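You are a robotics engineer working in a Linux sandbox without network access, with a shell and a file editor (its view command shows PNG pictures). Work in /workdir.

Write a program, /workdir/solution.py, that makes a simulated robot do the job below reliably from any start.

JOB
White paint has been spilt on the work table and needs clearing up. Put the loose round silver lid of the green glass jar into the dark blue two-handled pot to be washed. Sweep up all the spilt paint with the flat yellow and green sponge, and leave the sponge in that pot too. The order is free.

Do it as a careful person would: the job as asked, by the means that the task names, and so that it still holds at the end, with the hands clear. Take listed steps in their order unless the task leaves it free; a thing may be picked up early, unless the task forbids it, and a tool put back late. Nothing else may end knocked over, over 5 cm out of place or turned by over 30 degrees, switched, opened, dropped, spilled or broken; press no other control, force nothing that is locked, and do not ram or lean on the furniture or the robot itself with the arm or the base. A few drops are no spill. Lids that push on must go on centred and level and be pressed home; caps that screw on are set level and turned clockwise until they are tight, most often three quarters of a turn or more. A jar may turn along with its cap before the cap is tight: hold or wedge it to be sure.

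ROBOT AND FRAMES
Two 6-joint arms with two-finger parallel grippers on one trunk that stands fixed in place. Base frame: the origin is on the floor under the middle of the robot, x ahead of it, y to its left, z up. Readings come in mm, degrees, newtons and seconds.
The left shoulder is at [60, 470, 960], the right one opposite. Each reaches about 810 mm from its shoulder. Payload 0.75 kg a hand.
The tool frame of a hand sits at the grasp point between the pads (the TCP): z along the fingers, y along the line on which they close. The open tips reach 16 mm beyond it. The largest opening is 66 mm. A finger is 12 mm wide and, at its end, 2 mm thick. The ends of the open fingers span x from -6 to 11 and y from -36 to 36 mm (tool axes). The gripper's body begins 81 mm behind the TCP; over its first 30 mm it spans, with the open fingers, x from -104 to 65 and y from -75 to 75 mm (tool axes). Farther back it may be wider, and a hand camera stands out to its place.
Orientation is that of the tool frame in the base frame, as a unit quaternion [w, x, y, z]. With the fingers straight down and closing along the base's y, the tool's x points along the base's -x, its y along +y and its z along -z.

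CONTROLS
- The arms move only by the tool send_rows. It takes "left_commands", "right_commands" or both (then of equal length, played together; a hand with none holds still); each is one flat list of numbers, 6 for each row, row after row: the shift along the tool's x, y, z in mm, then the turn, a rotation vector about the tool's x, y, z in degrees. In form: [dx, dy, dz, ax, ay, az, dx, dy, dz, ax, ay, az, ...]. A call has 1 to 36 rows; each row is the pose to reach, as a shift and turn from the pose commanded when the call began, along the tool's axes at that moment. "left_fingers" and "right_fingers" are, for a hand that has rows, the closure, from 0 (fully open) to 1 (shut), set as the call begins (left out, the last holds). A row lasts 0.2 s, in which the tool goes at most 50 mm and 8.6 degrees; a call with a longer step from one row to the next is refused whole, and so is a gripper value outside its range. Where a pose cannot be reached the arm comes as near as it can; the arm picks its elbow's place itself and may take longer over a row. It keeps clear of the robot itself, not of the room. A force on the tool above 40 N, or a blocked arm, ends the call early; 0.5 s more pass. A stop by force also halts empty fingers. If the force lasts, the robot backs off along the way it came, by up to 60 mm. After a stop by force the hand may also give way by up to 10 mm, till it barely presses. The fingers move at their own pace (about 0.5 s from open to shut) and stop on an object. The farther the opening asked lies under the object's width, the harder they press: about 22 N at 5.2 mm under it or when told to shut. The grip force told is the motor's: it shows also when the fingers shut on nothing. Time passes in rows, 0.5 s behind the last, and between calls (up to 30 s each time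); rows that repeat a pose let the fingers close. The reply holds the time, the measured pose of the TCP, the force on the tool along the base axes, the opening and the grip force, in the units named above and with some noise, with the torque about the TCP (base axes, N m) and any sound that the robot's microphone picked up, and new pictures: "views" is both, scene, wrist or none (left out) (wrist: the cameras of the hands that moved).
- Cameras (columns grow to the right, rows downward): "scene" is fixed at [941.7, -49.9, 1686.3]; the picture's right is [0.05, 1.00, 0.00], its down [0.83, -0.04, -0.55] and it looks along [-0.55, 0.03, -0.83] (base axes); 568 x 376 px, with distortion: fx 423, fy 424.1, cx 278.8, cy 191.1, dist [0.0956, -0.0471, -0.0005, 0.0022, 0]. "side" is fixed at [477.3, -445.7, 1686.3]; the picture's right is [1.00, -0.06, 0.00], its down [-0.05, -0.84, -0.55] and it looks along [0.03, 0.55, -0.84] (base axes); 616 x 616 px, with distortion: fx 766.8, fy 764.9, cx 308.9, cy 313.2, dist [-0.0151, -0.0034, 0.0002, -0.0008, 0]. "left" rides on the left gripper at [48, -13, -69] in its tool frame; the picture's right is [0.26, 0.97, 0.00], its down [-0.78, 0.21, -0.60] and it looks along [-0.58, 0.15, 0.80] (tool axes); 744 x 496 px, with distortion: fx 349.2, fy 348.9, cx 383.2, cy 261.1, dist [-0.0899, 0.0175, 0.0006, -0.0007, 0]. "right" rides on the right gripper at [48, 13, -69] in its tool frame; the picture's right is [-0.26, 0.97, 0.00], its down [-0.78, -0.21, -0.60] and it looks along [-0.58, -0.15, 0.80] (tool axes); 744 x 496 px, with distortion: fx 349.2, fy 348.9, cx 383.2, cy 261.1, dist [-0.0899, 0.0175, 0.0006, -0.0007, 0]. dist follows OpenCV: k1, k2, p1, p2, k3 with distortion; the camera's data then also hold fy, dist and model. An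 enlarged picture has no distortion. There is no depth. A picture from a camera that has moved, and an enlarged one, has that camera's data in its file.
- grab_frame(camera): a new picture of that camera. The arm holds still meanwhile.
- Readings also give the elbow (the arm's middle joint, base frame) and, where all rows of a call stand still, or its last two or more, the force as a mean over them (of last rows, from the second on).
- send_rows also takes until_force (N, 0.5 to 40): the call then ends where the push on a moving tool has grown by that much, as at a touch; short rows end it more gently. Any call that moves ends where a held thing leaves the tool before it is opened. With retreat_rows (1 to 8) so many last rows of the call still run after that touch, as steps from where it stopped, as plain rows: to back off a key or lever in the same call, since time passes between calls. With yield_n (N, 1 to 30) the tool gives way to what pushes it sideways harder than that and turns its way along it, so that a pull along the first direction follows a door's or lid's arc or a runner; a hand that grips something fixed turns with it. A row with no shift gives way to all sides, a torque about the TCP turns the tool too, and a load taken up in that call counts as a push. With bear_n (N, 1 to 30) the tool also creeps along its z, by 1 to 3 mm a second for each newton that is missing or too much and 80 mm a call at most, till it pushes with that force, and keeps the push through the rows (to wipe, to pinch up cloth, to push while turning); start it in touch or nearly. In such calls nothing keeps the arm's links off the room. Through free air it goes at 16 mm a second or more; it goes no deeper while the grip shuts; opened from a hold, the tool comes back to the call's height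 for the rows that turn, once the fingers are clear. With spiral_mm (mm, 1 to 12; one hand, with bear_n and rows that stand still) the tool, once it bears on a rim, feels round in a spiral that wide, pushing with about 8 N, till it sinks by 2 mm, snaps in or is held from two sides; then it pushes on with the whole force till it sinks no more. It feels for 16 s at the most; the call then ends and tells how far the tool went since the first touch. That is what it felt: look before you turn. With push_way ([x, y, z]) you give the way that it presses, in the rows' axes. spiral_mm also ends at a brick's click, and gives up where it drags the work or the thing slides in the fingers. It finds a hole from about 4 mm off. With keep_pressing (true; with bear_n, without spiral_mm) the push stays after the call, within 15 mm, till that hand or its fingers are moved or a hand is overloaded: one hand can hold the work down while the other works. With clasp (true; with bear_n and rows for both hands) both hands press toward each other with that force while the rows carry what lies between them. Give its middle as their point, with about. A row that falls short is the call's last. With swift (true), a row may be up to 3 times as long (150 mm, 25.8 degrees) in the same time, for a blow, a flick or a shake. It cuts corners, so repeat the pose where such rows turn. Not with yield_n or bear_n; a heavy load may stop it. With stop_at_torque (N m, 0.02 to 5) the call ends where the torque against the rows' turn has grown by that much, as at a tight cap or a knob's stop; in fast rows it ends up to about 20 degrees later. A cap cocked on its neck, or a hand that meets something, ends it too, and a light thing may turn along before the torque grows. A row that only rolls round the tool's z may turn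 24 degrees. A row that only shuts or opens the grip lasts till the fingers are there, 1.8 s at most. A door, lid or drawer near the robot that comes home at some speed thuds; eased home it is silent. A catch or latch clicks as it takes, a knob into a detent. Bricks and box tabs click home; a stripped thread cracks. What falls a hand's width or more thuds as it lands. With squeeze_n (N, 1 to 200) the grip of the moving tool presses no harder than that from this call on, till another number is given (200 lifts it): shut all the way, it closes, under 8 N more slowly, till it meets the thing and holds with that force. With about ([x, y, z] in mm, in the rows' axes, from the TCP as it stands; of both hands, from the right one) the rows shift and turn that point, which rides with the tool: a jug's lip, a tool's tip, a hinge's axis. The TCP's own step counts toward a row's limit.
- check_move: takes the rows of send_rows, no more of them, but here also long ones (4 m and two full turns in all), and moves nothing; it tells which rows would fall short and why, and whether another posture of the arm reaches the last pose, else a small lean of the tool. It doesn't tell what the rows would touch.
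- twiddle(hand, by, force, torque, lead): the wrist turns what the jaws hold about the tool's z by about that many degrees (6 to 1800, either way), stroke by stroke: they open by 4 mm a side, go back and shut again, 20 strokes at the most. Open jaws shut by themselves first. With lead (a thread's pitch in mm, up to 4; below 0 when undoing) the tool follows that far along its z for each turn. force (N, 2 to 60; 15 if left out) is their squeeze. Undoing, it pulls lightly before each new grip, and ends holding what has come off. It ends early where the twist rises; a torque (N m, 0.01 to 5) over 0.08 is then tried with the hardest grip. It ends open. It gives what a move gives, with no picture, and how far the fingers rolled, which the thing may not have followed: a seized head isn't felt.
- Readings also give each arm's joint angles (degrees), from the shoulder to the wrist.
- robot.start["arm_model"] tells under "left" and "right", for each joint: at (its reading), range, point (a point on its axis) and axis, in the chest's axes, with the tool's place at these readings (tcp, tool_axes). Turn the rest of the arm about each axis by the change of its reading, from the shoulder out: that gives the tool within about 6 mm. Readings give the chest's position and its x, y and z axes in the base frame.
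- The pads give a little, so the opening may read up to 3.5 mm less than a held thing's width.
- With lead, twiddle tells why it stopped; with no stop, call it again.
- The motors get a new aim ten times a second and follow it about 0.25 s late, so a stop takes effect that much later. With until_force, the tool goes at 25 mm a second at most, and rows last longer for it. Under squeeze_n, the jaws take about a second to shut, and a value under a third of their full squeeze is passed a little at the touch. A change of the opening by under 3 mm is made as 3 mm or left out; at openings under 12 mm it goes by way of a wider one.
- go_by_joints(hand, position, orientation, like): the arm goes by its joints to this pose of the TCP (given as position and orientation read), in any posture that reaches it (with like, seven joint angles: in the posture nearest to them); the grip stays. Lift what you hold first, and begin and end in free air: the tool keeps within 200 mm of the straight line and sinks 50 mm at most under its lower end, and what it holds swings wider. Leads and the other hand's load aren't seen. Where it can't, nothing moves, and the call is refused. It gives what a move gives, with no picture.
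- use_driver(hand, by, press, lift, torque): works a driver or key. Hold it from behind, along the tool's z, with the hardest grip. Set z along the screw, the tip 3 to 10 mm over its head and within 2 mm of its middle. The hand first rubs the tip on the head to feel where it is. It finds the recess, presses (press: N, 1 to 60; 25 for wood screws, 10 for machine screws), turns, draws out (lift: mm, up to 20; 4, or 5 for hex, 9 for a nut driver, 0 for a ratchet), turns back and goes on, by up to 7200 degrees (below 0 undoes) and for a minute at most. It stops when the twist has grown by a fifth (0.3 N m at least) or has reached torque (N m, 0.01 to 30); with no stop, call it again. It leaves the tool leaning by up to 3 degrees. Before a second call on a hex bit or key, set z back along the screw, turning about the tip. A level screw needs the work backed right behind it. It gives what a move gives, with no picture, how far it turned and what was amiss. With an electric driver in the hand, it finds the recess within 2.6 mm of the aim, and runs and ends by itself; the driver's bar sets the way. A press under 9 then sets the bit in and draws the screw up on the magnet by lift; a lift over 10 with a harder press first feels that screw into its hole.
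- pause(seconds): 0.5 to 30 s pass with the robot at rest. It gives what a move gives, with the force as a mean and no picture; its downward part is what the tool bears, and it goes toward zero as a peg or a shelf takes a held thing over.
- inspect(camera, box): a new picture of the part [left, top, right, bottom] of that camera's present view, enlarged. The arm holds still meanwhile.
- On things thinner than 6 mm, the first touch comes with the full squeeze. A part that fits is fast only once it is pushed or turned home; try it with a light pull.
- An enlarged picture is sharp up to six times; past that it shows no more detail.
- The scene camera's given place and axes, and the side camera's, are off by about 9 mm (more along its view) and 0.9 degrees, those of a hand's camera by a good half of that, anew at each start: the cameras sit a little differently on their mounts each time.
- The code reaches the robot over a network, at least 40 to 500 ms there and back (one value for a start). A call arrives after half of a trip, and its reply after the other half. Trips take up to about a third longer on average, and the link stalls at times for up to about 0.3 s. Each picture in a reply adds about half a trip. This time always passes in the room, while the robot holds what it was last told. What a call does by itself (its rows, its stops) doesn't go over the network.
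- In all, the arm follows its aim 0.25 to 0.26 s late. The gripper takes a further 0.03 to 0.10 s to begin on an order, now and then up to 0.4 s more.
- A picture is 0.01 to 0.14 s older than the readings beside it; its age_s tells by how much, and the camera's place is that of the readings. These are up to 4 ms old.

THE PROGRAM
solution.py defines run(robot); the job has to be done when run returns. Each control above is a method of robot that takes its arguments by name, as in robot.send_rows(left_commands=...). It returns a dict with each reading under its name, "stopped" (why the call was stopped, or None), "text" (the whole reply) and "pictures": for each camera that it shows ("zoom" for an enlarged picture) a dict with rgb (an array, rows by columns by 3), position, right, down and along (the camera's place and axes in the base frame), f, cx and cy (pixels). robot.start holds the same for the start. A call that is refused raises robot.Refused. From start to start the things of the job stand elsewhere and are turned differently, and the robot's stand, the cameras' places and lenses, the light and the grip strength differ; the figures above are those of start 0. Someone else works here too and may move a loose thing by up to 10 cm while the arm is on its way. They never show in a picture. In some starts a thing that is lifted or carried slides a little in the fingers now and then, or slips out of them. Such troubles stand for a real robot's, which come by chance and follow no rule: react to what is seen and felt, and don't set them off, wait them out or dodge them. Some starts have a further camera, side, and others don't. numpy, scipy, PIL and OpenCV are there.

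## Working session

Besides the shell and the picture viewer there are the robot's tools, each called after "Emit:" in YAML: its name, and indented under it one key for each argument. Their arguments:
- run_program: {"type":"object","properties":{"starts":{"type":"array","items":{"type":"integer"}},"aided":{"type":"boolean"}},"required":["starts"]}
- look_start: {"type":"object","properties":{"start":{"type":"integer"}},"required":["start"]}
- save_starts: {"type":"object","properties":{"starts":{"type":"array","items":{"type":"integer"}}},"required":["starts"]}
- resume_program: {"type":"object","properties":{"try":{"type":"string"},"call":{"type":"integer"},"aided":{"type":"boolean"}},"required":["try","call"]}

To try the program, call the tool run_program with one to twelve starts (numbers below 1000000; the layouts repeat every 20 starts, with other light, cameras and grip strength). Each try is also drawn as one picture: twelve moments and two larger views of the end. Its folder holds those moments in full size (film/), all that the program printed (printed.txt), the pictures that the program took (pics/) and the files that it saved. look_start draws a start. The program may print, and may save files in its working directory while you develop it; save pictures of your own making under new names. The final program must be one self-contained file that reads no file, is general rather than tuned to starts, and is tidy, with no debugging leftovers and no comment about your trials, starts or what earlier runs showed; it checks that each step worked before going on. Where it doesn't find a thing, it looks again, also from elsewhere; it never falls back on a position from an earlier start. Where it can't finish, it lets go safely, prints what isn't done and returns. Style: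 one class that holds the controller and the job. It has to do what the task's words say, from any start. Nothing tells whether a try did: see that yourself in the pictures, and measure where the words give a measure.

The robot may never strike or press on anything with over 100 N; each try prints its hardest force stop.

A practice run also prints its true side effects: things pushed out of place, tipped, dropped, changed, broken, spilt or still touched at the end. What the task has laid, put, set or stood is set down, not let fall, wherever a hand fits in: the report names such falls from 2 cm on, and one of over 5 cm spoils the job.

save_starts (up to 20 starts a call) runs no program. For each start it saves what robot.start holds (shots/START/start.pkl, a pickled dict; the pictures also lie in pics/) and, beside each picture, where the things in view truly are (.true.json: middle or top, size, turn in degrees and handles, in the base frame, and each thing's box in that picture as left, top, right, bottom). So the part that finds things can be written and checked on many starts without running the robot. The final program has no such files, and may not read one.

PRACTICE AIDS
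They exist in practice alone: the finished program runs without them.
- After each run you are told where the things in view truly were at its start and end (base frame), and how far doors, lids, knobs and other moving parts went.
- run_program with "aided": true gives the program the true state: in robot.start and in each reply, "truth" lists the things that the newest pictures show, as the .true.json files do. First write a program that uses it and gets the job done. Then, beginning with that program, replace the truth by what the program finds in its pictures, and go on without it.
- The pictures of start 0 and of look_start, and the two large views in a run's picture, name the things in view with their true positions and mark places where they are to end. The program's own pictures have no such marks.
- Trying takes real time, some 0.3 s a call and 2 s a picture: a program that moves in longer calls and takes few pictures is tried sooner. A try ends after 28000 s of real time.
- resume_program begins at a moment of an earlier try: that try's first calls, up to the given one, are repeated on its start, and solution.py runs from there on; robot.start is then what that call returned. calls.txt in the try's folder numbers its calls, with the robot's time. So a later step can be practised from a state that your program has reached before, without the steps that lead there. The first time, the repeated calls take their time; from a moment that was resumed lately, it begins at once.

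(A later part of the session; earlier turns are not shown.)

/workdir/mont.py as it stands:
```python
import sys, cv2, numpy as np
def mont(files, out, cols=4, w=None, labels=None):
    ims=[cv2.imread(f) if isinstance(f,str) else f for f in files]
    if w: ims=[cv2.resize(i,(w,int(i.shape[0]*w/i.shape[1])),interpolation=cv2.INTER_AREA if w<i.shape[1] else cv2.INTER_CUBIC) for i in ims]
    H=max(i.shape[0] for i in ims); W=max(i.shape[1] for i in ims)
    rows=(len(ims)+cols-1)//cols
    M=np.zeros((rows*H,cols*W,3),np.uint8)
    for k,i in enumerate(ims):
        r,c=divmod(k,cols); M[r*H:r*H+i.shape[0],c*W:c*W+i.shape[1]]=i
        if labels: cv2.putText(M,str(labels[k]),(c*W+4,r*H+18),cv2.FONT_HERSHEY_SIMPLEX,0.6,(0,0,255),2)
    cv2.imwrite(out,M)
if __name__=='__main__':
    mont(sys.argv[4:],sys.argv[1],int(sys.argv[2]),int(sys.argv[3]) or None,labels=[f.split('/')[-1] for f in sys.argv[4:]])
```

Emit:
run_program:
  starts: [5]
  aided: true

```text
start 5: the program ran to its end; ended at 46 s after 36 calls; force stops 0; side effects: none; picture: runs/002_start5/film.png
truly, at the start (base frame, mm): jar lid middle [590.0, 230.0, 867.0], turned 90.0 degrees; enamel dye pot middle [655.0, 70.0, 910.0], turned -180.0 degrees; sponge middle [600.0, -90.0, 876.0]
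truly, at the end (base frame, mm): jar lid middle [590.0, 230.0, 867.0], turned 90.0 degrees; enamel dye pot middle [655.0, 70.0, 910.0], turned -180.0 degrees; sponge middle [600.0, -90.0, 876.0]; badge blank middle [810.0, -170.0, 863.0], turned -90.0 degrees; badge blank middle [810.0, -20.0, 863.0], turned -90.0 degrees; badge blank middle [840.0, -95.0, 863.0], turned -90.0 degrees; coat button middle [800.0, -285.0, 862.0], turned 142.0 degrees; plywood hang tag middle [800.0, 229.0, 862.0], turned -101.0 degrees; coat button middle [835.0, -285.0, 862.0], turned -48.0 degrees; plywood hang tag middle [850.0, 259.0, 862.0], turned -79.0 degrees; plywood hang tag middle [900.0, 289.0, 862.0], turned -75.0 degrees; pattern weight middle [950.0, 60.0, 880.0], turned -144.0 degrees; pigment jar middle [722.0, 470.0, 914.0], turned -10.0 degrees; rubber stamp middle [950.0, -290.0, 899.0], turned -100.0 degrees
.0 degrees; no clear posture reaches the last pose from here; it does with the tool turned by [-17.0, -25.0, 0.0] degrees about the base axes)', 'truth': [{'name': 'jar lid', 'centre': [590.0, 230.0, 867.0], 'size': [58.0, 57.0, 15.0], 'yaw': 90.0, 'tilt': 0, 'foot_top_z': [860.0, 875.0]}, {'name': 'enamel dye pot', 'centre': [655.0, 70.0, 910.0], 'size': [272.0, 189.0, 100.0], 'yaw': -180.0, 'tilt': 0, 'foot_top_z': [860.0, 960.0]}, {'name': 'sponge', 'centre': [600.0, -90.0, 876.0], 'corners': [[555.0, -60.0, 889.0], [555.0, -120.0, 863.0], [645.0, -120.0, 863.0], [645.0, -60.0, 863.0]], 'top_z': 892.0}, {'name': 'badge blank', 'centre': [810.0, -170.0, 863.0], 'size': [56.0, 56.0, 6.0], 'yaw': -90.0, 'tilt': 0, 'foot_top_z': [860.0, 866.0]}, {'name': 'badge blank', 'centre': [810.0, -20.0, 863.0], 'size': [56.0, 56.0, 6.0], 'yaw': -90.0, 'tilt': 0, 'foot_top_z':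 [860.0, 866.0]}, {'name': 'badge blank', 'centre': [840.0, -95.0, 863.0], 'size': [56.0, 56.0, 6.0], 'yaw': -90.0, 'tilt': 0, 'foot_top_z': [860.0, 866.0]}, {'name': 'coat button', 'centre': [800.0, -285.0, 862.0], 'size': [30.0, 30.0, 5.0], 'yaw': 142.0, 'tilt': 0, 'foot_top_z': [860.0, 865.0]}, {'name': 'plywood hang tag', 'centre': [800.0, 229.0, 862.0], 'size': [62.0, 40.0, 4.0], 'yaw': -101.0, 'tilt': 0, 'foot_top_z': [860.0, 864.0]}, {'name': 'coat button', 'centre': [835.0, -285.0, 862.0], 'size': [30.0, 30.0, 5.0], 'yaw': -48.0, 'tilt': 0, 'foot_top_z': [860.0, 865.0]}, {'name': 'plywood hang tag', 'centre': [850.0, 259.0, 862.0], 'size': [62.0, 40.0, 4.0], 'yaw': -79.0, 'tilt': 0, 'foot_top_z': [860.0, 864.0]}, {'name': 'plywood hang tag', 'centre': [900.0, 289.0, 862.0], 'size': [62.0, 40.0, 4.0], 'yaw': -75.0, 'tilt': 0, 'foot_top_z': [860.0, 864.0]}, {'name': 'pattern weight', 'centre': [950.0, 60.0, 880.0], 'size': [60.0, 60.0, 41.0], 'yaw': -144.0, 'tilt': 0, 'foot_top_z': [860.0, 901.0]}, {'name': 'pigment jar', 'centre': [722.0, 470.0, 914.0], 'size': [68.0, 68.0, 108.0], 'yaw': -10.0, 'tilt': 0, 'foot_top_z': [860.0, 968.0]}, {'name': 'rubber stamp', 'centre': [950.0, -290.0, 899.0], 'size': [62.0, 32.0, 78.0], 'yaw': -100.0, 'tilt': 0, 'foot_top_z': [860.0, 938.0], 'handles': [[950.0, -290.0, 921.0]]}], 'pictures': {}}
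1.91 times; it has an f, cx and cy of its own {'position': array([ 997.2,  -98.5, 1652.9]), 'right': array([0.2, 1. , 0. ]), 'down': array([ 0.8, -0.2, -0.6]), 'along': array([-0.6,  0.1, -0.8]), 'f': 803.0, 'cx': 225.9, 'cy': 77.9, 'age_s': 0.101} (377, 568, 3)
```

```bash
cd /workdir; ls -R runs/002_start5 | head -60; cut -c1-420 runs/002_start5/printed.txt; head -5 runs/002_start5/calls.txt | cut -c1-300
```

```text
runs/002_start5:
calls.txt
film
film.png
log.pkl
pics
printed.txt
solution.py

runs/002_start5/film:
00_0s.png
01_5s.png
02_11s.png
03_11s.png
04_17s.png
05_22s.png
06_28s.png
07_33s.png
08_39s.png
09_39s.png
10_42s.png
11_46s.png

runs/002_start5/pics:
000_left.json
000_left.png
000_right.json
000_right.png
000_scene.json
000_scene.png
000_side.json
000_side.png
005_right.json
005_right.png
010_left.json
010_left.png
015_right.json
015_right.png
020_right.json
020_right.png
025_left.json
025_left.png
030_left.json
030_left.png
036_left.json
036_left.png
037_scene.json
037_scene.png
038_side.json
038_side.png
043_zoom.json
043_zoom.png
[{'name': 'jar lid', 'centre': [590.0, 230.0, 867.0], 'size': [58.0, 57.0, 15.0], 'yaw': 90.0, 'tilt': 0, 'foot_top_z': [860.0, 875.0]}, {'name': 'enamel dye pot', 'centre': [655.0, 70.0, 910.0], 'size': [272.0, 189.0, 100.0], 'yaw': -180.0, 'tilt': 0, 'foot_top_z': [860.0, 960.0]}, {'name': 'sponge', 'centre': [600.0, -90.0, 876.0], 'corners': [[555.0, -60.0, 889.0], [555.0, -120.0, 863.0], [645.0, -120.0, 863.0], [
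go right t 2.7 err [-27.6   7.    6.8] [ 0.5  0.1 -2.3] F [-11.1, -6.4, -5.6] q [33.7, 41.6, 0.0, 15.7, 0.5, 122.6, 16.3] w 66.0 None
go right t 3.9 err [-26.6   6.1   6.6] [ 0.5  0.1 -1.8] F [-2.4, 0.4, 3.0] q [33.6, 41.5, 0.0, 16.0, 0.5, 122.3, 15.6] w 66.0 None
go right t 5.0 err [-23.2   4.7   4.6] [ 0.6 -0.  -1.9] F [-6.8, -3.3, -1.8] q [33.2, 42.6, 0.0, 14.2, 0.5, 122.9, 15.3] w 66.0 None
time: 5.0
left_position: [270.0, 106.6, 1144.9]
left_orientation: [-0.004, 0.001, 1.0, 0.006]
left_wrist_force: [6.2, -8.8, 8.4]
left_torque: [0.33, 0.16, 0.01]
left_grip_width: 66.0
left_finger_force: 0.0
left_joint angles: [59.9, 17.3, 0.0, 50.0, 0.1, 113.5, 59.8]
left_elbow: [132.9, 343.8, 1228.9]
right_position: [476.8, -195.3, 1104.6]
right_orientation: [0.001, -0.157, 0.988, 0.005]
right_wrist_force: [-6.8, -3.3, -1.8]
right_torque: [0.17, -0.27, -0.02]
right_grip_width: 66.0
right_finger_force: 0.0
right_joint angles: [33.2, 42.6, 0.0, 14.2, 0.5, 122.9, 15.3]
right_elbow: [266.9, -335.0, 1140.1]
right hand out of reach, approached as far as the arm can: row 1 (row 1: the arm is stretched; short by 24.0 mm and 2.0 degrees)
right joints allow a turn about the tool's z of: [160.0, -190.0]
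chest position: [0.0, 0.0, 960.1]
chest axes: [[1.0, 0.0, 0.0], [0.0, 1.0, 0.0], [0.0, 0.0, 1.0]]
taken dict_keys(['stopped', 'text', 'taken', 'truth', 'pictures'])
go left t 8.8 err [-14.2  -6.6   7.1] [-1.1 -0.7  1.7] F [-7.7, 2.7, -2.2] q [26.7, 41.4, 0.0, 16.2, 0.8, 121.3, 8.7] w 66.0 None
go left t 10.0 err [-14.   -6.5   3.4] [-0.7  0.   1.2] F [-8.5, 4.1, -2.9] q [26.7, 42.8, 0.0, 14.2, 0.8, 122.7, 8.3] w 66.0 None
go left t 11.2 err [-13.2  -4.9   3.3] [-0.7  0.   1.2] F [-7.0, 3.0, -1.9] q [26.4, 42.9, 0.0, 14.0, 0.8, 122.8, 8.1] w 66.0 None
go right t 14.1 err [ 1.1 -1.2  3. ] [-0.1 -0.   0.1] F [6.1, 3.8, 6.4] q [36.4, 40.7, 0.0, 41.3, -11.9, 82.0, 36.3] w 66.0 None
go right t 15.5 err [ 0.9  0.4 -0.8] [-0.1 -0.   0.1] F [4.8, 2.7, 8.0] q [36.6, 40.8, 0.0, 41.8, -11.9, 81.4, 36.6] w 66.0 None
go right t 16.9 err [ 0.3  0.7 -7.7] [-0.2  0.4  0.1] F [12.8, 8.3, 8.0] q [36.6, 40.8, 0.0, 43.0, -11.9, 80.6, 36.7] w 66.0 None
go right t 19.4 err [-3.2  0.1  5.5] [-0.   0.6 -0.4] F [-18.0, -17.3, -1.1] q [41.5, 46.8, 0.0, 45.5, -21.0, 66.4, 46.7] w 66.0 None
go right t 20.8 err [1.2 3.1 2. ] [ 0.4 -0.5  0.3] F [-12.5, -11.0, 1.1] q [41.5, 47.4, 0.0, 45.5, -21.4, 64.8, 46.7] w 66.0 None
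go right t 22.2 err [ 1.3  1.6 -2.2] [ 0.2 -0.3  0.1] F [2.5, 2.4, 2.4] q [41.4, 47.5, 0.0, 46.0, -21.5, 64.4, 46.9] w 66.0 None
go left t 25.2 err [-1.  -2.5 -1.9] [ 0.1  0.2 -0.3] F [5.4, -1.7, 6.3] q [24.5, 36.4, 0.0, 51.8, 0.0, 82.1, 0.2] w 66.0 None
go left t 26.6 err [ 0.   0.7 -7. ] [ 0.1  0.5 -0.1] F [14.7, -7.4, 6.7] q [24.2, 36.4, 0.0, 52.8, 0.1, 81.3, 0.0] w 66.0 None
go left t 28.0 err [-2.1  1.6 -6.8] [ 0.4  1.  -0.1] F [4.0, -2.4, -0.6] q [24.2, 36.4, 0.0, 52.7, 0.1, 82.0, 0.0] w 66.0 None
go left t 30.3 err [ 3.2 -0.1 20.5] [-0.6 -1.8  0.3] F [6.9, -1.5, 5.8] q [24.4, 40.1, 0.0, 52.9, -0.3, 75.3, 0.6] w 66.0 None
go left t 31.7 err [-0.6  1.   0.1] [0.1 0.  0.1] F [5.6, -2.1, 6.2] q [24.4, 41.2, 0.0, 54.5, -0.2, 74.3, 0.5] w 66.0 None
go left t 33.1 err [-0.9  0.8 -5. ] [0.3 0.4 0. ] F [-19.7, 9.9, -1.4] q [24.4, 41.7, 0.0, 54.5, -0.1, 74.3, 0.4] w 66.0 None
go left t 36.1 err [  2.2  -3.8 -19.3] [ 0.4  1.7 -0.3] F [-8.6, 2.7, -10.4] q [24.4, 41.6, 0.0, 34.2, 0.3, 96.0, 0.1] w 66.0 None
go left t 38.1 err [-11.7  30.8  20.6] [1.3 1.8 2.1] F [-7.5, 6.0, -0.5] q [32.3, 51.3, 0.0, 13.7, -0.3, 87.3, 0.3] w 66.0 None
go left t 39.3 err [-11.1  27.4  17.4] [1.2 1.7 2. ] F [-1.4, 1.1, 3.4] q [32.5, 52.3, 0.0, 12.4, -0.3, 87.4, 0.3] w 66.0 None
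go left t 40.5 err [-10.5  21.2   9. ] [1.2 1.8 1.2] F [-4.8, 3.8, 2.6] q [32.9, 53.2, 0.0, 12.5, -0.1, 86.5, 0.1] w 66.0 None
690 {'stopped': None, 'text': 'every row is in reach', 'every row is in reach': '', 'truth': [{'name': 'jar lid', 'centre': [590.0, 230.0, 867.0], 'size': [58.0, 57.0, 15.0], 'yaw': 90.0, 'tilt': 0, 'foot_top_z': [860.0, 875.0]}, {'name': 'enamel dye pot', 'centre': [655.0, 70.0, 910.0], 'size': [272.0, 189.0, 100.0], 'yaw': -180.0, 'tilt': 0, 'foot_top_z': [860.0, 960.0]}, {'name': 'sponge', 'centre': [600.0, -90.0,
695 {'stopped': None, 'text': 'left hand would fall short: row 5 (row 5: the arm is stretched; short by 11.0 mm and 0.0 degrees; no clear posture reaches the last pose from here; it does with the tool turned by [-8.0, -12.0, 0.0] degrees about the base axes)', 'left hand would fall short': 'row 5 (row 5: the arm is stretched; short by 11.0 mm and 0.0 degrees; no clear posture reaches the last pose from here; it does 
700 {'stopped': None, 'text': 'left hand would fall short: row 5, 6 (row 5: the arm is stretched; short by 18.0 mm and 0.0 degrees; no clear posture reaches the last pose from here; it does with the tool turned by [3.0, -28.0, 11.0] degrees about the base axes)', 'left hand would fall short': 'row 5, 6 (row 5: the arm is stretched; short by 18.0 mm and 0.0 degrees; no clear posture reaches the last pose from here; it
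705 {'stopped': None, 'text': 'left hand would fall short: row 4, 5, 6 (row 4: the arm is stretched; short by 9.0 mm and 0.0 degrees; no clear posture reaches the last pose from here; it does with the tool turned by [-17.0, -25.0, 0.0] degrees about the base axes)', 'left hand would fall short': 'row 4, 5, 6 (row 4: the arm is stretched; short by 9.0 mm and 0.0 degrees; no clear posture reaches the last pose from her
1.91 times; it has an f, cx and cy of its own {'position': array([ 997.2,  -98.5, 1652.9]), 'right': array([0.2, 1. , 0. ]), 'down': array([ 0.8, -0.2, -0.6]), 'along': array([-0.6,  0.1, -0.8]), 'f': 803.0, 'cx': 225.9, 'cy': 77.9, 'age_s': 0.101} (377, 568, 3)
1 2.7 s send_rows
2 3.9 s send_rows
3 5.0 s send_rows
4 5.5 s grab_frame
5 8.8 s send_rows
```

View /workdir/runs/002_start5/film.png

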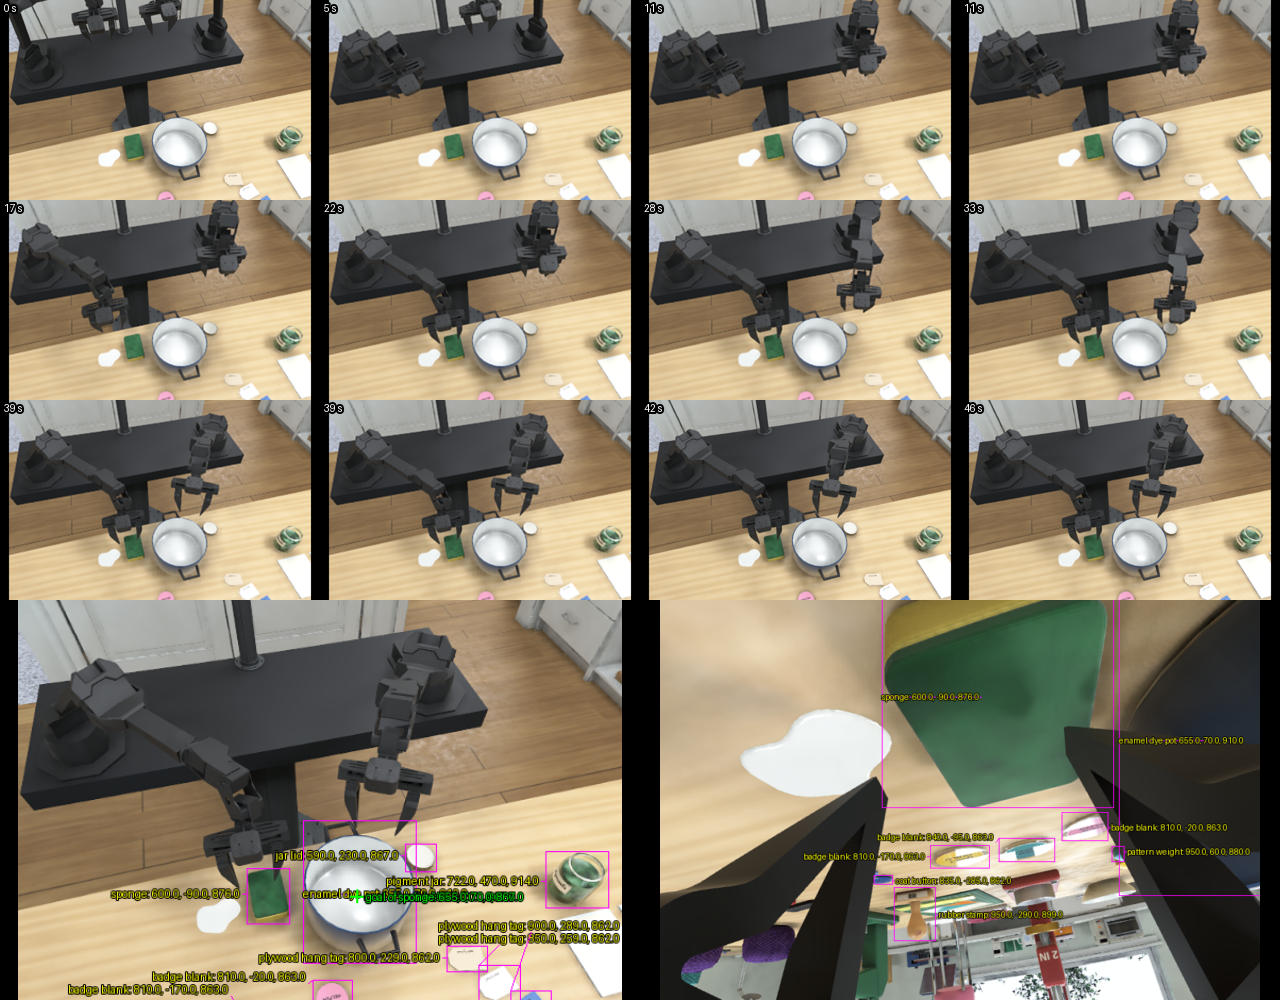

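```bash
cd /workdir/runs/002_start5/pics; python3 ../../../mont.py ../../../view/a.png 3 620 005_right.png 015_right.png 020_right.png 010_left.png 025_left.png 030_left.png 036_left.png 043_zoom.png
```

```text
(no output)
```

View /workdir/view/a.png

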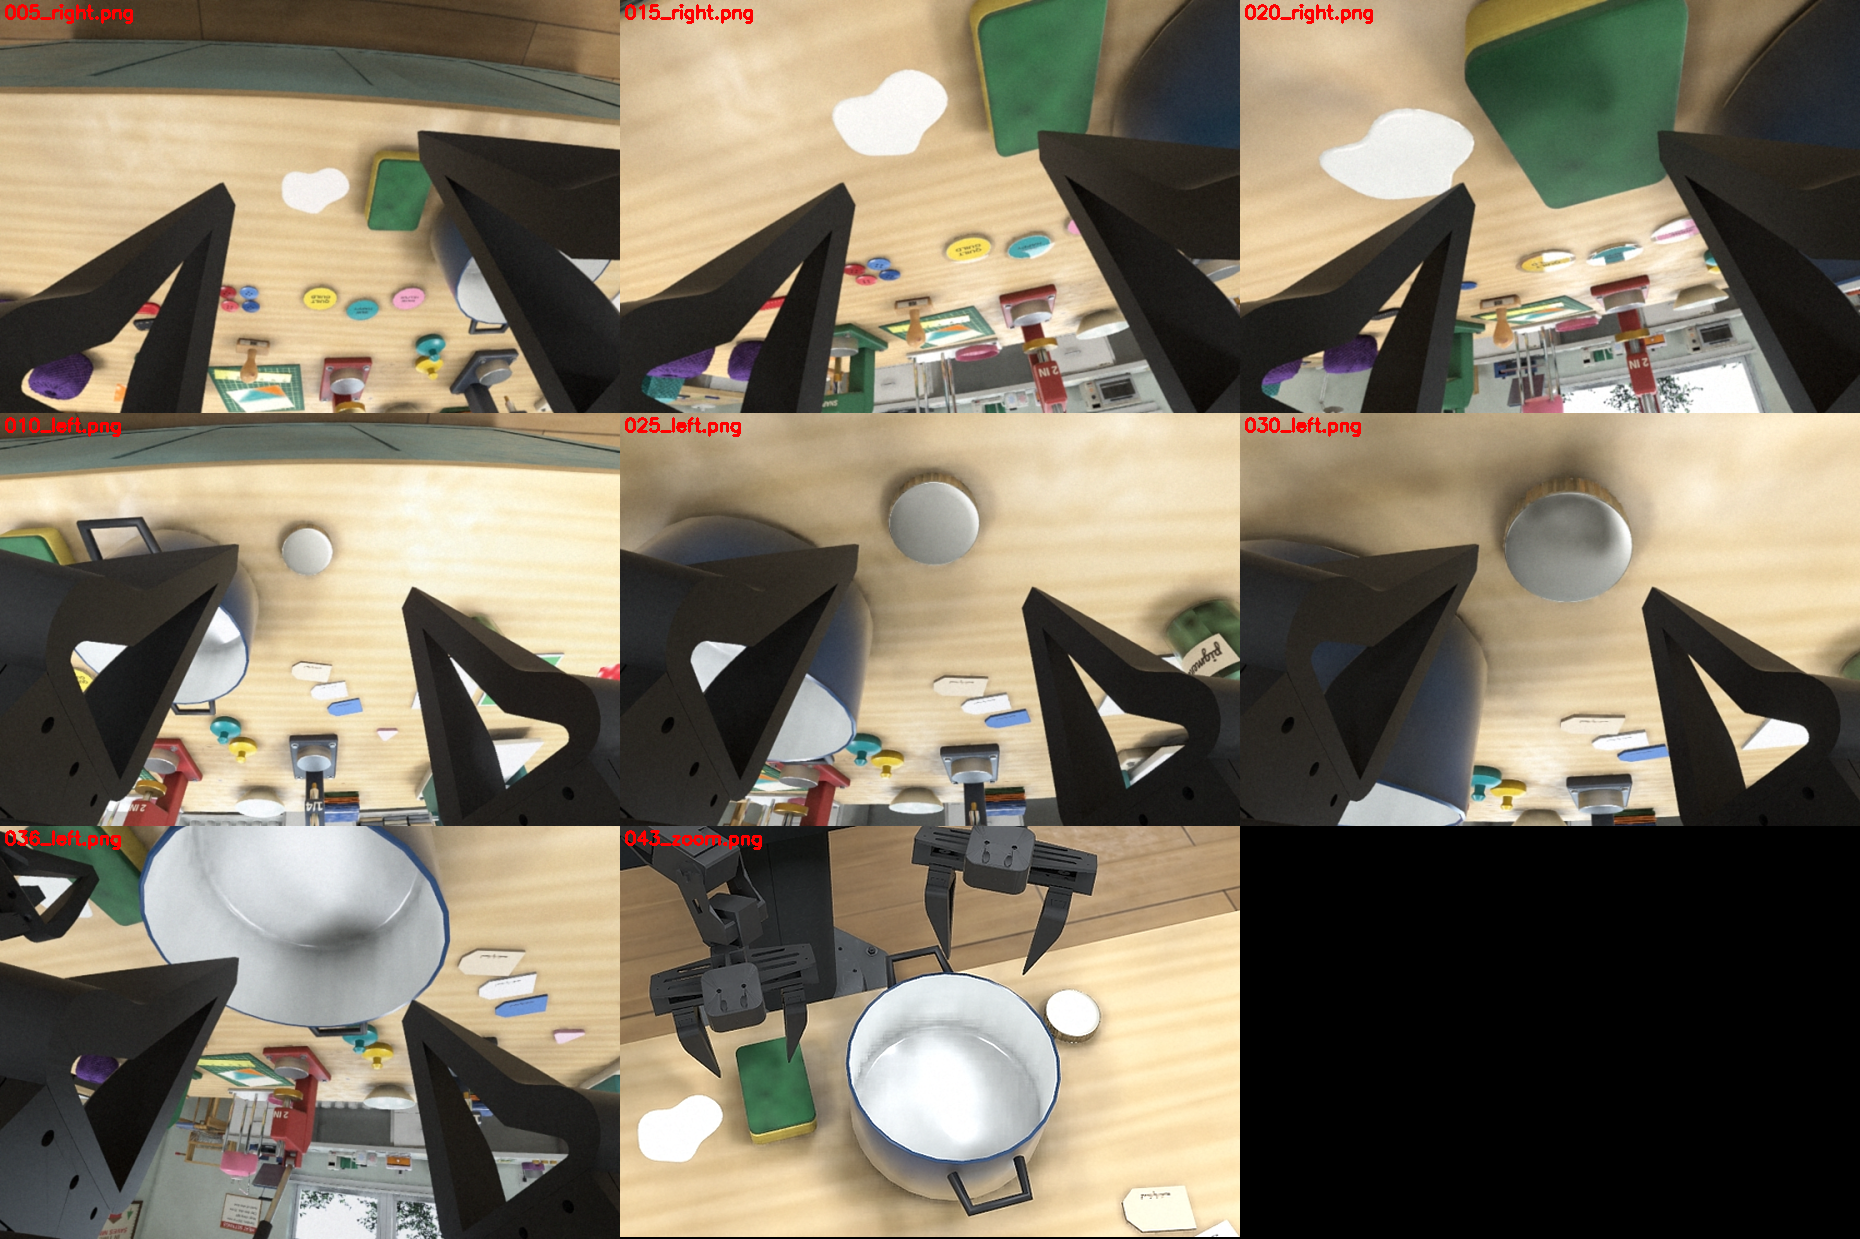

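```bash
cd /workdir; cat > dev/lib0.py <<'E'
import numpy as np, pickle, cv2
from scipy.spatial.transform import Rotation as Rot
np.set_printoptions(suppress=True, precision=1, linewidth=200)
SH={'left':np.array([60.,470,960]),'right':np.array([60.,-470,960])}
def tool(az, tilt, side=0., roll=0.):
    base=np.diag([-1.,1,-1])
    return Rot.from_euler('ZYX',[az,-tilt,side],degrees=True).as_matrix()@base@Rot.from_euler('z',roll,degrees=True).as_matrix()
class C:
    def __init__(s,robot):
        s.r=robot; s.last=robot.start; s.log=[]; s.n=0
        s.cmd={h:s.pose(h) for h in SH}
        s.keep('start',robot.start)
    def keep(s,tag,rep):
        if 'left_position' in rep: s.last=rep
        s.log.append((tag,rep,s.last if rep is not s.last else None,dict(s.cmd))); return rep
    def save(s):
        pickle.dump(s.log,open('log.pkl','wb'))
    def pose(s,h):
        return np.array(s.last[h+'_position']), Rot.from_quat(s.last[h+'_orientation'],scalar_first=True).as_matrix()
    def rows(s,h,p,R,step=30.,turn=6.,n=None):
        p0,R0=s.cmd[h]
        d=R0.T@(np.array(p)-p0); rv=Rot.from_matrix(R0.T@R).as_rotvec(degrees=True)
        n=n or int(max(1,np.ceil(np.linalg.norm(d)/step),np.ceil(np.linalg.norm(rv)/turn)))
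        return [np.r_[d,rv]*(k+1)/n for k in range(n)]
    def send(s,tag,**kw):
        for h in ('left','right'):
            if h+'_commands' in kw:
                l=np.array(kw[h+'_commands'][-1]); p0,R0=s.cmd[h]
                s.cmd[h]=(p0+R0@l[:3],R0@Rot.from_rotvec(l[3:],degrees=True).as_matrix())
                kw[h+'_commands']=[float(x) for x in np.ravel(kw[h+'_commands'])]
        return s.keep(tag,s.r.send_rows(**kw))
    def show(s,h,tag):
        rep=s.last; p1,R1=s.pose(h); p,R=s.cmd[h]
        print(tag,h[0],'t',rep['time'],'p',p1,'e',p1-p,Rot.from_matrix(R1@R.T).as_rotvec(degrees=True),'F',rep[h+'_wrist_force'],'q',rep[h+'_joint angles'],'w',rep[h+'_grip_width'],rep['stopped'] or '', [l for l in rep['text'].split('\n') if not l.startswith(('left_','right_','chest','time')) and 'allow a turn' not in l] or '')
    def go(s,h,p,R,tag='go',step=30.,hold=1,**kw):
        rows=s.rows(h,p,R,step)
        rep=s.send(tag,**{h+'_commands':rows+rows[-1:]*hold},**kw)
        s.show(h,tag)
        return rep
    def wait(s,h,t):
        s.keep('pause',s.r.pause(seconds=t)); s.show(h,'pause')
    def pic(s,cam,tag):
        return s.keep(tag,s.r.grab_frame(camera=cam))
E
cat > dev/e2.py <<'E'
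def run(robot):
    c=C(robot); h='right'; R=tool(0,25)
    c.go(h,[540,-180,1000],R)
    for t in (.5,1,2,4): c.wait(h,t)
    c.go(h,[540,-180,940],R,'down')
    for t in (.5,1,2): c.wait(h,t)
    c.go(h,[540,-180,1000],R,'up')
    for t in (.5,1,2): c.wait(h,t)
    c.go(h,[540,-180,940],R,'slowdown',step=5)
    for t in (.5,1): c.wait(h,t)
    for y in (2,4,6,8,6,4,2,0,-2): c.go(h,[540,-180+y,940],R,'y%d'%y)
    for z in (3,6,9,12,9,6,3,0,-3): c.go(h,[540,-182,940+z],R,'z%d'%z)
    for x in (3,6,9,6,3,0): c.go(h,[540+x,-182,937],R,'x%d'%x)
    c.go(h,[540,-182,937],R,'hold',hold=10)
    c.go(h,[540,-182,937],R,'hold',hold=10)
    rep=c.keep('j',robot.go_by_joints(hand=h,position=[540,-180,1000],orientation=[float(x) for x in Rot.from_matrix(R).as_quat(scalar_first=True)]))
    c.cmd[h]=(np.array([540,-180,1000.]),R); c.show(h,'joints')
    c.wait(h,1)
    c.go(h,[540,-180,1000],R,'hold',hold=3)
    c.go(h,[570,-280,920],R,'over')
    c.wait(h,1)
    c.go(h,[570,-280,850],R,'touch',step=5,until_force=5)
    c.wait(h,1)
    c.cmd[h]=c.pose(h)
    c.go(h,c.cmd[h][0],c.cmd[h][1],'zero')
    c.go(h,c.cmd[h][0]+[0,0,50],c.cmd[h][1],'up50')
    c.wait(h,1)
    c.save()
E
cat dev/lib0.py dev/e2.py > solution.py
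```

```text
(no output)
```

Emit:
run_program:
  starts: [5]

```text
start 5: the program ran to its end; ended at 97 s after 52 calls; force stops 0; side effects: none; picture: runs/003_start5/film.png
truly, at the start (base frame, mm): jar lid middle [590.0, 230.0, 867.0], turned 90.0 degrees; enamel dye pot middle [655.0, 70.0, 910.0], turned -180.0 degrees; sponge middle [600.0, -90.0, 876.0]
truly, at the end (base frame, mm): jar lid middle [590.0, 230.0, 867.0], turned 90.0 degrees; enamel dye pot middle [655.0, 70.0, 910.0], turned -180.0 degrees; sponge middle [600.0, -90.0, 876.0]; coat button middle [800.0, -285.0, 862.0], turned 142.0 degrees; coat button middle [800.0, -320.0, 862.0], turned 56.0 degrees; coat button middle [835.0, -285.0, 862.0], turned -48.0 degrees; badge blank middle [810.0, -170.0, 863.0], turned -90.0 degrees; coat button middle [835.0, -320.0, 862.0], turned 165.0 degrees; leather fob middle [800.0, -500.0, 863.0], turned 90.0 degrees; badge blank middle [840.0, -95.0, 863.0], turned -90.0 degrees; leather fob middle [845.0, -480.0, 863.0], turned 87.0 degrees; badge blank middle [810.0, -20.0, 863.0], turned -90.0 degrees; leather fob middle [890.0, -460.0, 863.0], turned 101.0 degrees; rubber stamp middle [950.0, -290.0, 899.0], turned -100.0 degrees
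2] F [-1.0, -1.0, 1.4] q [35.5, 30.5, 0.0, 72.9, -16.4, 57.2, 41.9] w 66.0  
x3 r t 70.4 p [ 543.  -183.6  931.6] e [ 0.  -1.6 -5.4] [-0.2  1.1 -0. ] F [11.3, 7.1, 3.3] q [35.5, 30.5, 0.0, 73.8, -16.4, 57.2, 42.2] w 66.0  
x0 r t 71.8 p [ 540.3 -183.   927.9] e [ 0.3 -1.  -9.1] [-0.3  1.3 -0.2] F [13.8, 9.9, 2.6] q [35.7, 30.5, 0.0, 74.5, -16.5, 56.9, 42.6] w 66.0  
hold r t 75.0 p [ 539.9 -182.9  927.7] e [-0.1 -0.9 -9.3] [-0.3  1.3 -0.1] F [10.2, 7.5, 1.0] q [35.8, 30.4, 0.0, 74.6, -16.5, 56.9, 42.6] w 66.0  
hold r t 78.2 p [ 539.5 -182.8  927.9] e [-0.5 -0.8 -9.1] [-0.3  1.3 -0.1] F [8.5, 6.2, 0.7] q [35.8, 30.4, 0.0, 74.7, -16.5, 56.8, 42.6] w 66.0  
joints r t 79.6 p [ 539.9 -182.1  969.1] e [ -0.1  -2.1 -30.9] [-1.7  2.3 -0.3] F [-0.7, -1.1, -8.2] q [36.1, 29.9, 0.0, 67.3, -15.8, 66.0, 40.2] w 66.0  
pause r t 81.5 p [ 540.1 -181.9  970.8] e [  0.1  -1.9 -29.2] [-1.7  2.3 -0.3] F [0.7, -0.9, -8.6] q [36.1, 29.8, 0.0, 67.1, -15.8, 66.2, 40.2] w 66.0  
hold r t 83.3 p [ 540.  -181.7  971.7] e [  0.   -1.7 -28.3] [-1.6  2.2 -0.2] F [7.0, 4.5, -4.4] q [36.1, 29.7, 0.0, 67.0, -15.8, 66.2, 40.2] w 66.0  
over r t 85.5 p [ 568.6 -280.4  901.7] e [ -1.4  -0.4 -18.3] [-0.7  2.   0.1] F [13.8, 6.7, 1.6] q [24.0, 27.9, 0.0, 84.0, -13.2, 48.0, 30.8] w 66.0  
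pause r t 87.5 p [ 568.3 -280.7  901.5] e [ -1.7  -0.7 -18.5] [-0.7  2.   0.1] F [11.5, 6.4, 0.9] q [24.0, 27.9, 0.0, 84.0, -13.2, 48.0, 30.8] w 66.0  
touch r t 89.7 p [ 568.8 -280.7  894. ] e [-1.2 -0.7 44. ] [-0.2  1.  -0. ] F [-2.3, -0.5, -2.4] q [24.0, 27.9, 0.0, 85.8, -13.8, 45.1, 31.8] w 66.0 stopped in row 6 (right hand): the force on the tool changed by as much as was asked; the commanded pose now lies on the row's line, as far along as the tool got ["stopped in row 6 (right hand): the force on the tool changed by as much as was asked; the commanded pose now lies on the row's line, as far along as the tool got"]
pause r t 91.7 p [ 567.6 -281.6  893.8] e [-2.4 -1.6 43.8] [-0.7  1.3 -0.1] F [-7.8, -4.2, -3.4] q [24.0, 27.9, 0.0, 85.7, -13.9, 45.7, 31.8] w 66.0  
zero r t 93.1 p [ 567.7 -281.5  894.1] e [0.1 0.1 0.3] [0. 0. 0.] F [-7.0, -3.1, -2.4] q [24.0, 27.9, 0.0, 85.7, -13.9, 45.7, 31.8] w 66.0  
up50 r t 94.7 p [ 567.1 -282.1  928.7] e [ -0.5  -0.5 -15.1] [-0.7  1.5  0.1] F [-1.6, -0.8, -9.6] q [24.0, 26.4, 0.0, 80.9, -12.6, 53.6, 29.6] w 66.0  
pause r t 96.7 p [ 567.5 -281.7  930. ] e [ -0.1  -0.1 -13.8] [-0.7  1.4  0.1] F [0.8, 0.5, -7.6] q [24.1, 26.3, 0.0, 80.8, -12.5, 53.7, 29.6] w 66.0
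```

```bash
cd /workdir; cut -c1-420 $(ls -d runs/* | tail -1)/printed.txt
```

```text
go r t 3.2 p [ 537.3 -180.7  999.8] e [-2.7 -0.7 -0.2] [0.2 0.9 0. ] F [-13.3, -8.9, -2.7] q [36.1, 27.2, 0.0, 66.1, -14.9, 67.5, 39.4] w 66.0  
pause r t 4.7 p [ 537.8 -180.6 1000. ] e [-2.2 -0.6  0. ] [0.2 0.8 0. ] F [-11.4, -7.1, -1.5] q [36.1, 27.2, 0.0, 66.0, -15.0, 67.4, 39.4] w 66.0  
pause r t 6.7 p [ 538.  -180.7 1000.3] e [-2.  -0.7  0.3] [0.2 0.7 0. ] F [-9.1, -6.4, -1.3] q [36.1, 27.3, 0.0, 66.0, -15.0, 67.3, 39.4] w 66.0  
pause r t 9.7 p [ 538.4 -180.6 1000.4] e [-1.6 -0.6  0.4] [0.3 0.7 0.2] F [-9.2, -5.9, -0.8] q [36.1, 27.3, 0.0, 65.9, -15.0, 67.3, 39.4] w 66.0  
pause r t 14.6 p [ 539.1 -180.5 1000.3] e [-0.9 -0.5  0.3] [0.3 0.6 0.2] F [-5.7, -5.2, -0.2] q [36.0, 27.4, 0.0, 65.8, -15.0, 67.3, 39.4] w 66.0  
down r t 16.2 p [ 540.6 -180.1  946.3] e [ 0.6 -0.1  6.3] [ 0.6  0.2 -0.1] F [3.4, 1.5, 7.1] q [36.0, 29.1, 0.0, 73.6, -16.5, 57.7, 42.6] w 66.0  
pause r t 17.7 p [ 540.3 -180.   945.7] e [0.3 0.  5.7] [ 0.6  0.2 -0.1] F [2.2, 0.6, 6.8] q [36.0, 29.1, 0.0, 73.7, -16.5, 57.7, 42.6] w 66.0  
pause r t 19.7 p [ 540.1 -179.9  945.1] e [0.1 0.1 5.1] [ 0.5  0.3 -0. ] F [0.4, -0.3, 5.4] q [36.0, 29.1, 0.0, 73.7, -16.5, 57.7, 42.6] w 66.0  
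pause r t 22.7 p [ 539.7 -179.9  944.2] e [-0.3  0.1  4.2] [ 0.5  0.4 -0. ] F [-0.3, -1.8, 4.7] q [36.1, 29.2, 0.0, 73.8, -16.5, 57.6, 42.6] w 66.0  
up r t 24.5 p [ 539.5 -180.5  981.5] e [ -0.5  -0.5 -18.5] [-0.9  2.   0. ] F [-3.2, -2.4, -8.9] q [36.1, 29.1, 0.0, 66.3, -15.3, 67.0, 39.7] w 66.0  
pause r t 25.9 p [ 539.5 -180.4  982.3] e [ -0.5  -0.4 -17.7] [-0.9  1.9 -0.1] F [-2.4, -1.1, -7.6] q [36.1, 29.0, 0.0, 66.2, -15.3, 67.0, 39.7] w 66.0  
pause r t 27.9 p [ 539.7 -180.2  983.4] e [ -0.3  -0.2 -16.6] [-0.8  1.8 -0.1] F [-0.2, -0.9, -6.8] q [36.1, 29.0, 0.0, 66.1, -15.3, 67.0, 39.7] w 66.0  
pause r t 31.0 p [ 540.  -180.   984.6] e [  0.    0.  -15.4] [-0.7  1.7 -0. ] F [1.2, 0.8, -4.6] q [36.1, 28.9, 0.0, 66.0, -15.3, 67.0, 39.7] w 66.0  
slowdown r t 34.7 p [ 540.2 -179.2  945.3] e [0.2 0.8 5.3] [0.6 0.2 0. ] F [3.1, 2.8, 6.0] q [36.1, 29.1, 0.0, 73.7, -16.5, 57.5, 42.5] w 66.0  
pause r t 36.2 p [ 540.  -179.4  944.7] e [0.  0.6 4.7] [0.6 0.2 0.1] F [1.9, 2.7, 6.3] q [36.1, 29.1, 0.0, 73.8, -16.5, 57.5, 42.5] w 66.0  
pause r t 38.2 p [ 539.9 -179.5  944. ] e [-0.1  0.5  4. ] [0.4 0.3 0.1] F [0.1, 0.5, 6.6] q [36.1, 29.2, 0.0, 73.8, -16.5, 57.5, 42.5] w 66.0  
y2 r t 39.6 p [ 539.8 -179.5  943.7] e [-0.2 -1.5  3.7] [ 0.5  0.3 -0. ] F [-6.8, -5.5, 0.4] q [36.1, 29.2, 0.0, 73.9, -16.5, 57.5, 42.6] w 66.0  
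y4 r t 41.0 p [ 539.5 -177.8  941.3] e [-0.5 -1.8  1.3] [ 0.4  0.5 -0. ] F [-17.0, -12.7, -3.1] q [36.3, 29.6, 0.0, 73.5, -16.5, 57.7, 42.8] w 66.0  
y6 r t 42.3 p [ 539.5 -176.   941.1] e [-0.5 -2.   1.1] [ 0.4  0.5 -0. ] F [-16.7, -12.7, -2.8] q [36.4, 29.9, 0.0, 73.2, -16.6, 57.8, 43.0] w 66.0  
y8 r t 43.8 p [ 539.8 -173.3  940.7] e [-0.2 -1.3  0.7] [ 0.4  0.5 -0. ] F [-15.2, -12.5, -3.5] q [36.7, 30.3, 0.0, 72.6, -16.6, 58.0, 43.2] w 66.0  
y6 r t 45.2 p [ 539.8 -173.1  940.7] e [-0.2  0.9  0.7] [ 0.4  0.5 -0. ] F [1.9, 1.8, 4.1] q [36.7, 30.3, 0.0, 72.6, -16.6, 58.0, 43.2] w 66.0  
y4 r t 46.6 p [ 539.8 -173.4  940.4] e [-0.2  2.6  0.4] [0.2 0.5 0. ] F [6.0, 5.4, 3.8] q [36.7, 30.3, 0.0, 72.6, -16.7, 58.0, 43.1] w 66.0  
y2 r t 48.0 p [ 539.3 -175.2  938.1] e [-0.7  2.8 -1.9] [ 0.   0.8 -0.1] F [8.5, 8.4, 3.6] q [36.5, 30.3, 0.0, 73.0, -16.7, 58.0, 43.1] w 66.0  
y0 r t 49.3 p [ 539.9 -176.3  937.9] e [-0.1  3.7 -2.1] [0.  0.8 0. ] F [8.6, 7.4, 5.0] q [36.4, 30.3, 0.0, 73.0, -16.7, 57.9, 42.9] w 66.0  
y-2 r t 50.8 p [ 539.  -179.7  932.6] e [-1.   2.3 -7.4] [-0.2  1.2  0.1] F [12.2, 10.3, 2.3] q [36.2, 30.3, 0.0, 74.0, -16.7, 57.5, 42.8] w 66.0  
z3 r t 52.1 p [ 538.9 -179.9  932.5] e [ -1.1   2.1 -10.5] [-0.4  1.2  0. ] F [8.1, 6.2, -1.4] q [36.2, 30.3, 0.0, 74.0, -16.6, 57.5, 42.7] w 66.0  
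z6 r t 53.5 p [ 537.6 -180.5  932.2] e [ -2.4   1.5 -13.8] [-0.6  1.5 -0. ] F [0.6, 0.2, -4.6] q [36.2, 30.2, 0.0, 74.0, -16.6, 57.9, 42.6] w 66.0  
z9 r t 54.9 p [ 537.2 -181.2  932.4] e [ -2.8   0.8 -16.6] [-0.7  1.7  0.2] F [-2.8, -2.3, -6.4] q [36.2, 30.2, 0.0, 74.0, -16.5, 58.1, 42.4] w 66.0  
z12 r t 56.3 p [ 536.3 -182.1  932.8] e [ -3.7  -0.1 -19.2] [-1.   2.   0.1] F [-2.7, -1.3, -8.0] q [36.1, 30.2, 0.0, 73.9, -16.4, 58.6, 42.2] w 66.0  
z9 r t 57.7 p [ 536.7 -181.7  933.8] e [ -3.3   0.3 -15.2] [-0.9  1.9  0.2] F [-1.6, -0.5, -4.4] q [36.1, 30.1, 0.0, 73.8, -16.4, 58.6, 42.2] w 66.0  
z6 r t 59.2 p [ 537.7 -181.1  934.6] e [ -2.3   0.9 -11.4] [-0.6  1.6  0.2] F [6.6, 6.6, 0.6] q [36.1, 30.1, 0.0, 73.8, -16.4, 58.3, 42.2] w 66.0  
z3 r t 60.5 p [ 538.2 -180.7  933.3] e [-1.8  1.3 -9.7] [-0.3  1.5  0.4] F [12.7, 10.5, 2.5] q [36.1, 30.1, 0.0, 74.1, -16.4, 57.6, 42.3] w 66.0  
z0 r t 61.9 p [ 538.6 -180.5  932.8] e [-1.4  1.5 -7.2] [-0.2  1.2  0.2] F [11.5, 9.6, 3.3] q [36.1, 30.1, 0.0, 74.3, -16.5, 57.3, 42.5] w 66.0  
z-3 r t 63.4 p [ 538.8 -180.5  931.6] e [-1.2  1.5 -5.4] [-0.2  1.1  0.2] F [9.8, 9.5, 4.1] q [36.0, 30.1, 0.0, 74.5, -16.5, 56.9, 42.5] w 66.0  
x3 r t 64.8 p [ 539.3 -181.5  931.7] e [-3.7  0.5 -5.3] [-0.1  1.1  0.1] F [-10.7, -6.4, -2.6] q [35.9, 30.0, 0.0, 74.6, -16.5, 56.9, 42.5] w 66.0  
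x6 r t 66.1 p [ 543.2 -182.   936.5] e [-2.8  0.  -0.5] [0.1 0.6 0.1] F [-17.1, -10.5, -4.1] q [35.6, 30.0, 0.0, 73.8, -16.5, 56.9, 42.1] w 66.0  
x9 r t 67.6 p [ 546.  -181.6  937.4] e [-3.   0.4  0.4] [0.2 0.4 0.2] F [-17.7, -11.8, -3.4] q [35.5, 30.4, 0.0, 72.9, -16.4, 57.2, 41.9] w 66.0  
x6 r t 69.0 p [ 546.2 -181.5  937.5] e [0.2 0.5 0.5] [0.3 0.4 0.2] F [-1.0, -1.0, 1.4] q [35.5, 30.5, 0.0, 72.9, -16.4, 57.2, 41.9] w 66.0  
x3 r t 70.4 p [ 543.  -183.6  931.6] e [ 0.  -1.6 -5.4] [-0.2  1.1 -0. ] F [11.3, 7.1, 3.3] q [35.5, 30.5, 0.0, 73.8, -16.4, 57.2, 42.2] w 66.0  
x0 r t 71.8 p [ 540.3 -183.   927.9] e [ 0.3 -1.  -9.1] [-0.3  1.3 -0.2] F [13.8, 9.9, 2.6] q [35.7, 30.5, 0.0, 74.5, -16.5, 56.9, 42.6] w 66.0  
hold r t 75.0 p [ 539.9 -182.9  927.7] e [-0.1 -0.9 -9.3] [-0.3  1.3 -0.1] F [10.2, 7.5, 1.0] q [35.8, 30.4, 0.0, 74.6, -16.5, 56.9, 42.6] w 66.0  
hold r t 78.2 p [ 539.5 -182.8  927.9] e [-0.5 -0.8 -9.1] [-0.3  1.3 -0.1] F [8.5, 6.2, 0.7] q [35.8, 30.4, 0.0, 74.7, -16.5, 56.8, 42.6] w 66.0  
joints r t 79.6 p [ 539.9 -182.1  969.1] e [ -0.1  -2.1 -30.9] [-1.7  2.3 -0.3] F [-0.7, -1.1, -8.2] q [36.1, 29.9, 0.0, 67.3, -15.8, 66.0, 40.2] w 66.0  
pause r t 81.5 p [ 540.1 -181.9  970.8] e [  0.1  -1.9 -29.2] [-1.7  2.3 -0.3] F [0.7, -0.9, -8.6] q [36.1, 29.8, 0.0, 67.1, -15.8, 66.2, 40.2] w 66.0  
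hold r t 83.3 p [ 540.  -181.7  971.7] e [  0.   -1.7 -28.3] [-1.6  2.2 -0.2] F [7.0, 4.5, -4.4] q [36.1, 29.7, 0.0, 67.0, -15.8, 66.2, 40.2] w 66.0  
over r t 85.5 p [ 568.6 -280.4  901.7] e [ -1.4  -0.4 -18.3] [-0.7  2.   0.1] F [13.8, 6.7, 1.6] q [24.0, 27.9, 0.0, 84.0, -13.2, 48.0, 30.8] w 66.0  
pause r t 87.5 p [ 568.3 -280.7  901.5] e [ -1.7  -0.7 -18.5] [-0.7  2.   0.1] F [11.5, 6.4, 0.9] q [24.0, 27.9, 0.0, 84.0, -13.2, 48.0, 30.8] w 66.0  
touch r t 89.7 p [ 568.8 -280.7  894. ] e [-1.2 -0.7 44. ] [-0.2  1.  -0. ] F [-2.3, -0.5, -2.4] q [24.0, 27.9, 0.0, 85.8, -13.8, 45.1, 31.8] w 66.0 stopped in row 6 (right hand): the force on the tool changed by as much as was asked; the commanded pose now lies on the row's line, as far along as the tool got ["stopped in row 6 (right hand): the force on the tool changed by as much as was asked; the commanded pose no
pause r t 91.7 p [ 567.6 -281.6  893.8] e [-2.4 -1.6 43.8] [-0.7  1.3 -0.1] F [-7.8, -4.2, -3.4] q [24.0, 27.9, 0.0, 85.7, -13.9, 45.7, 31.8] w 66.0  
zero r t 93.1 p [ 567.7 -281.5  894.1] e [0.1 0.1 0.3] [0. 0. 0.] F [-7.0, -3.1, -2.4] q [24.0, 27.9, 0.0, 85.7, -13.9, 45.7, 31.8] w 66.0  
up50 r t 94.7 p [ 567.1 -282.1  928.7] e [ -0.5  -0.5 -15.1] [-0.7  1.5  0.1] F [-1.6, -0.8, -9.6] q [24.0, 26.4, 0.0, 80.9, -12.6, 53.6, 29.6] w 66.0  
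pause r t 96.7 p [ 567.5 -281.7  930. ] e [ -0.1  -0.1 -13.8] [-0.7  1.4  0.1] F [0.8, 0.5, -7.6] q [24.1, 26.3, 0.0, 80.8, -12.5, 53.7, 29.6] w 66.0  
```

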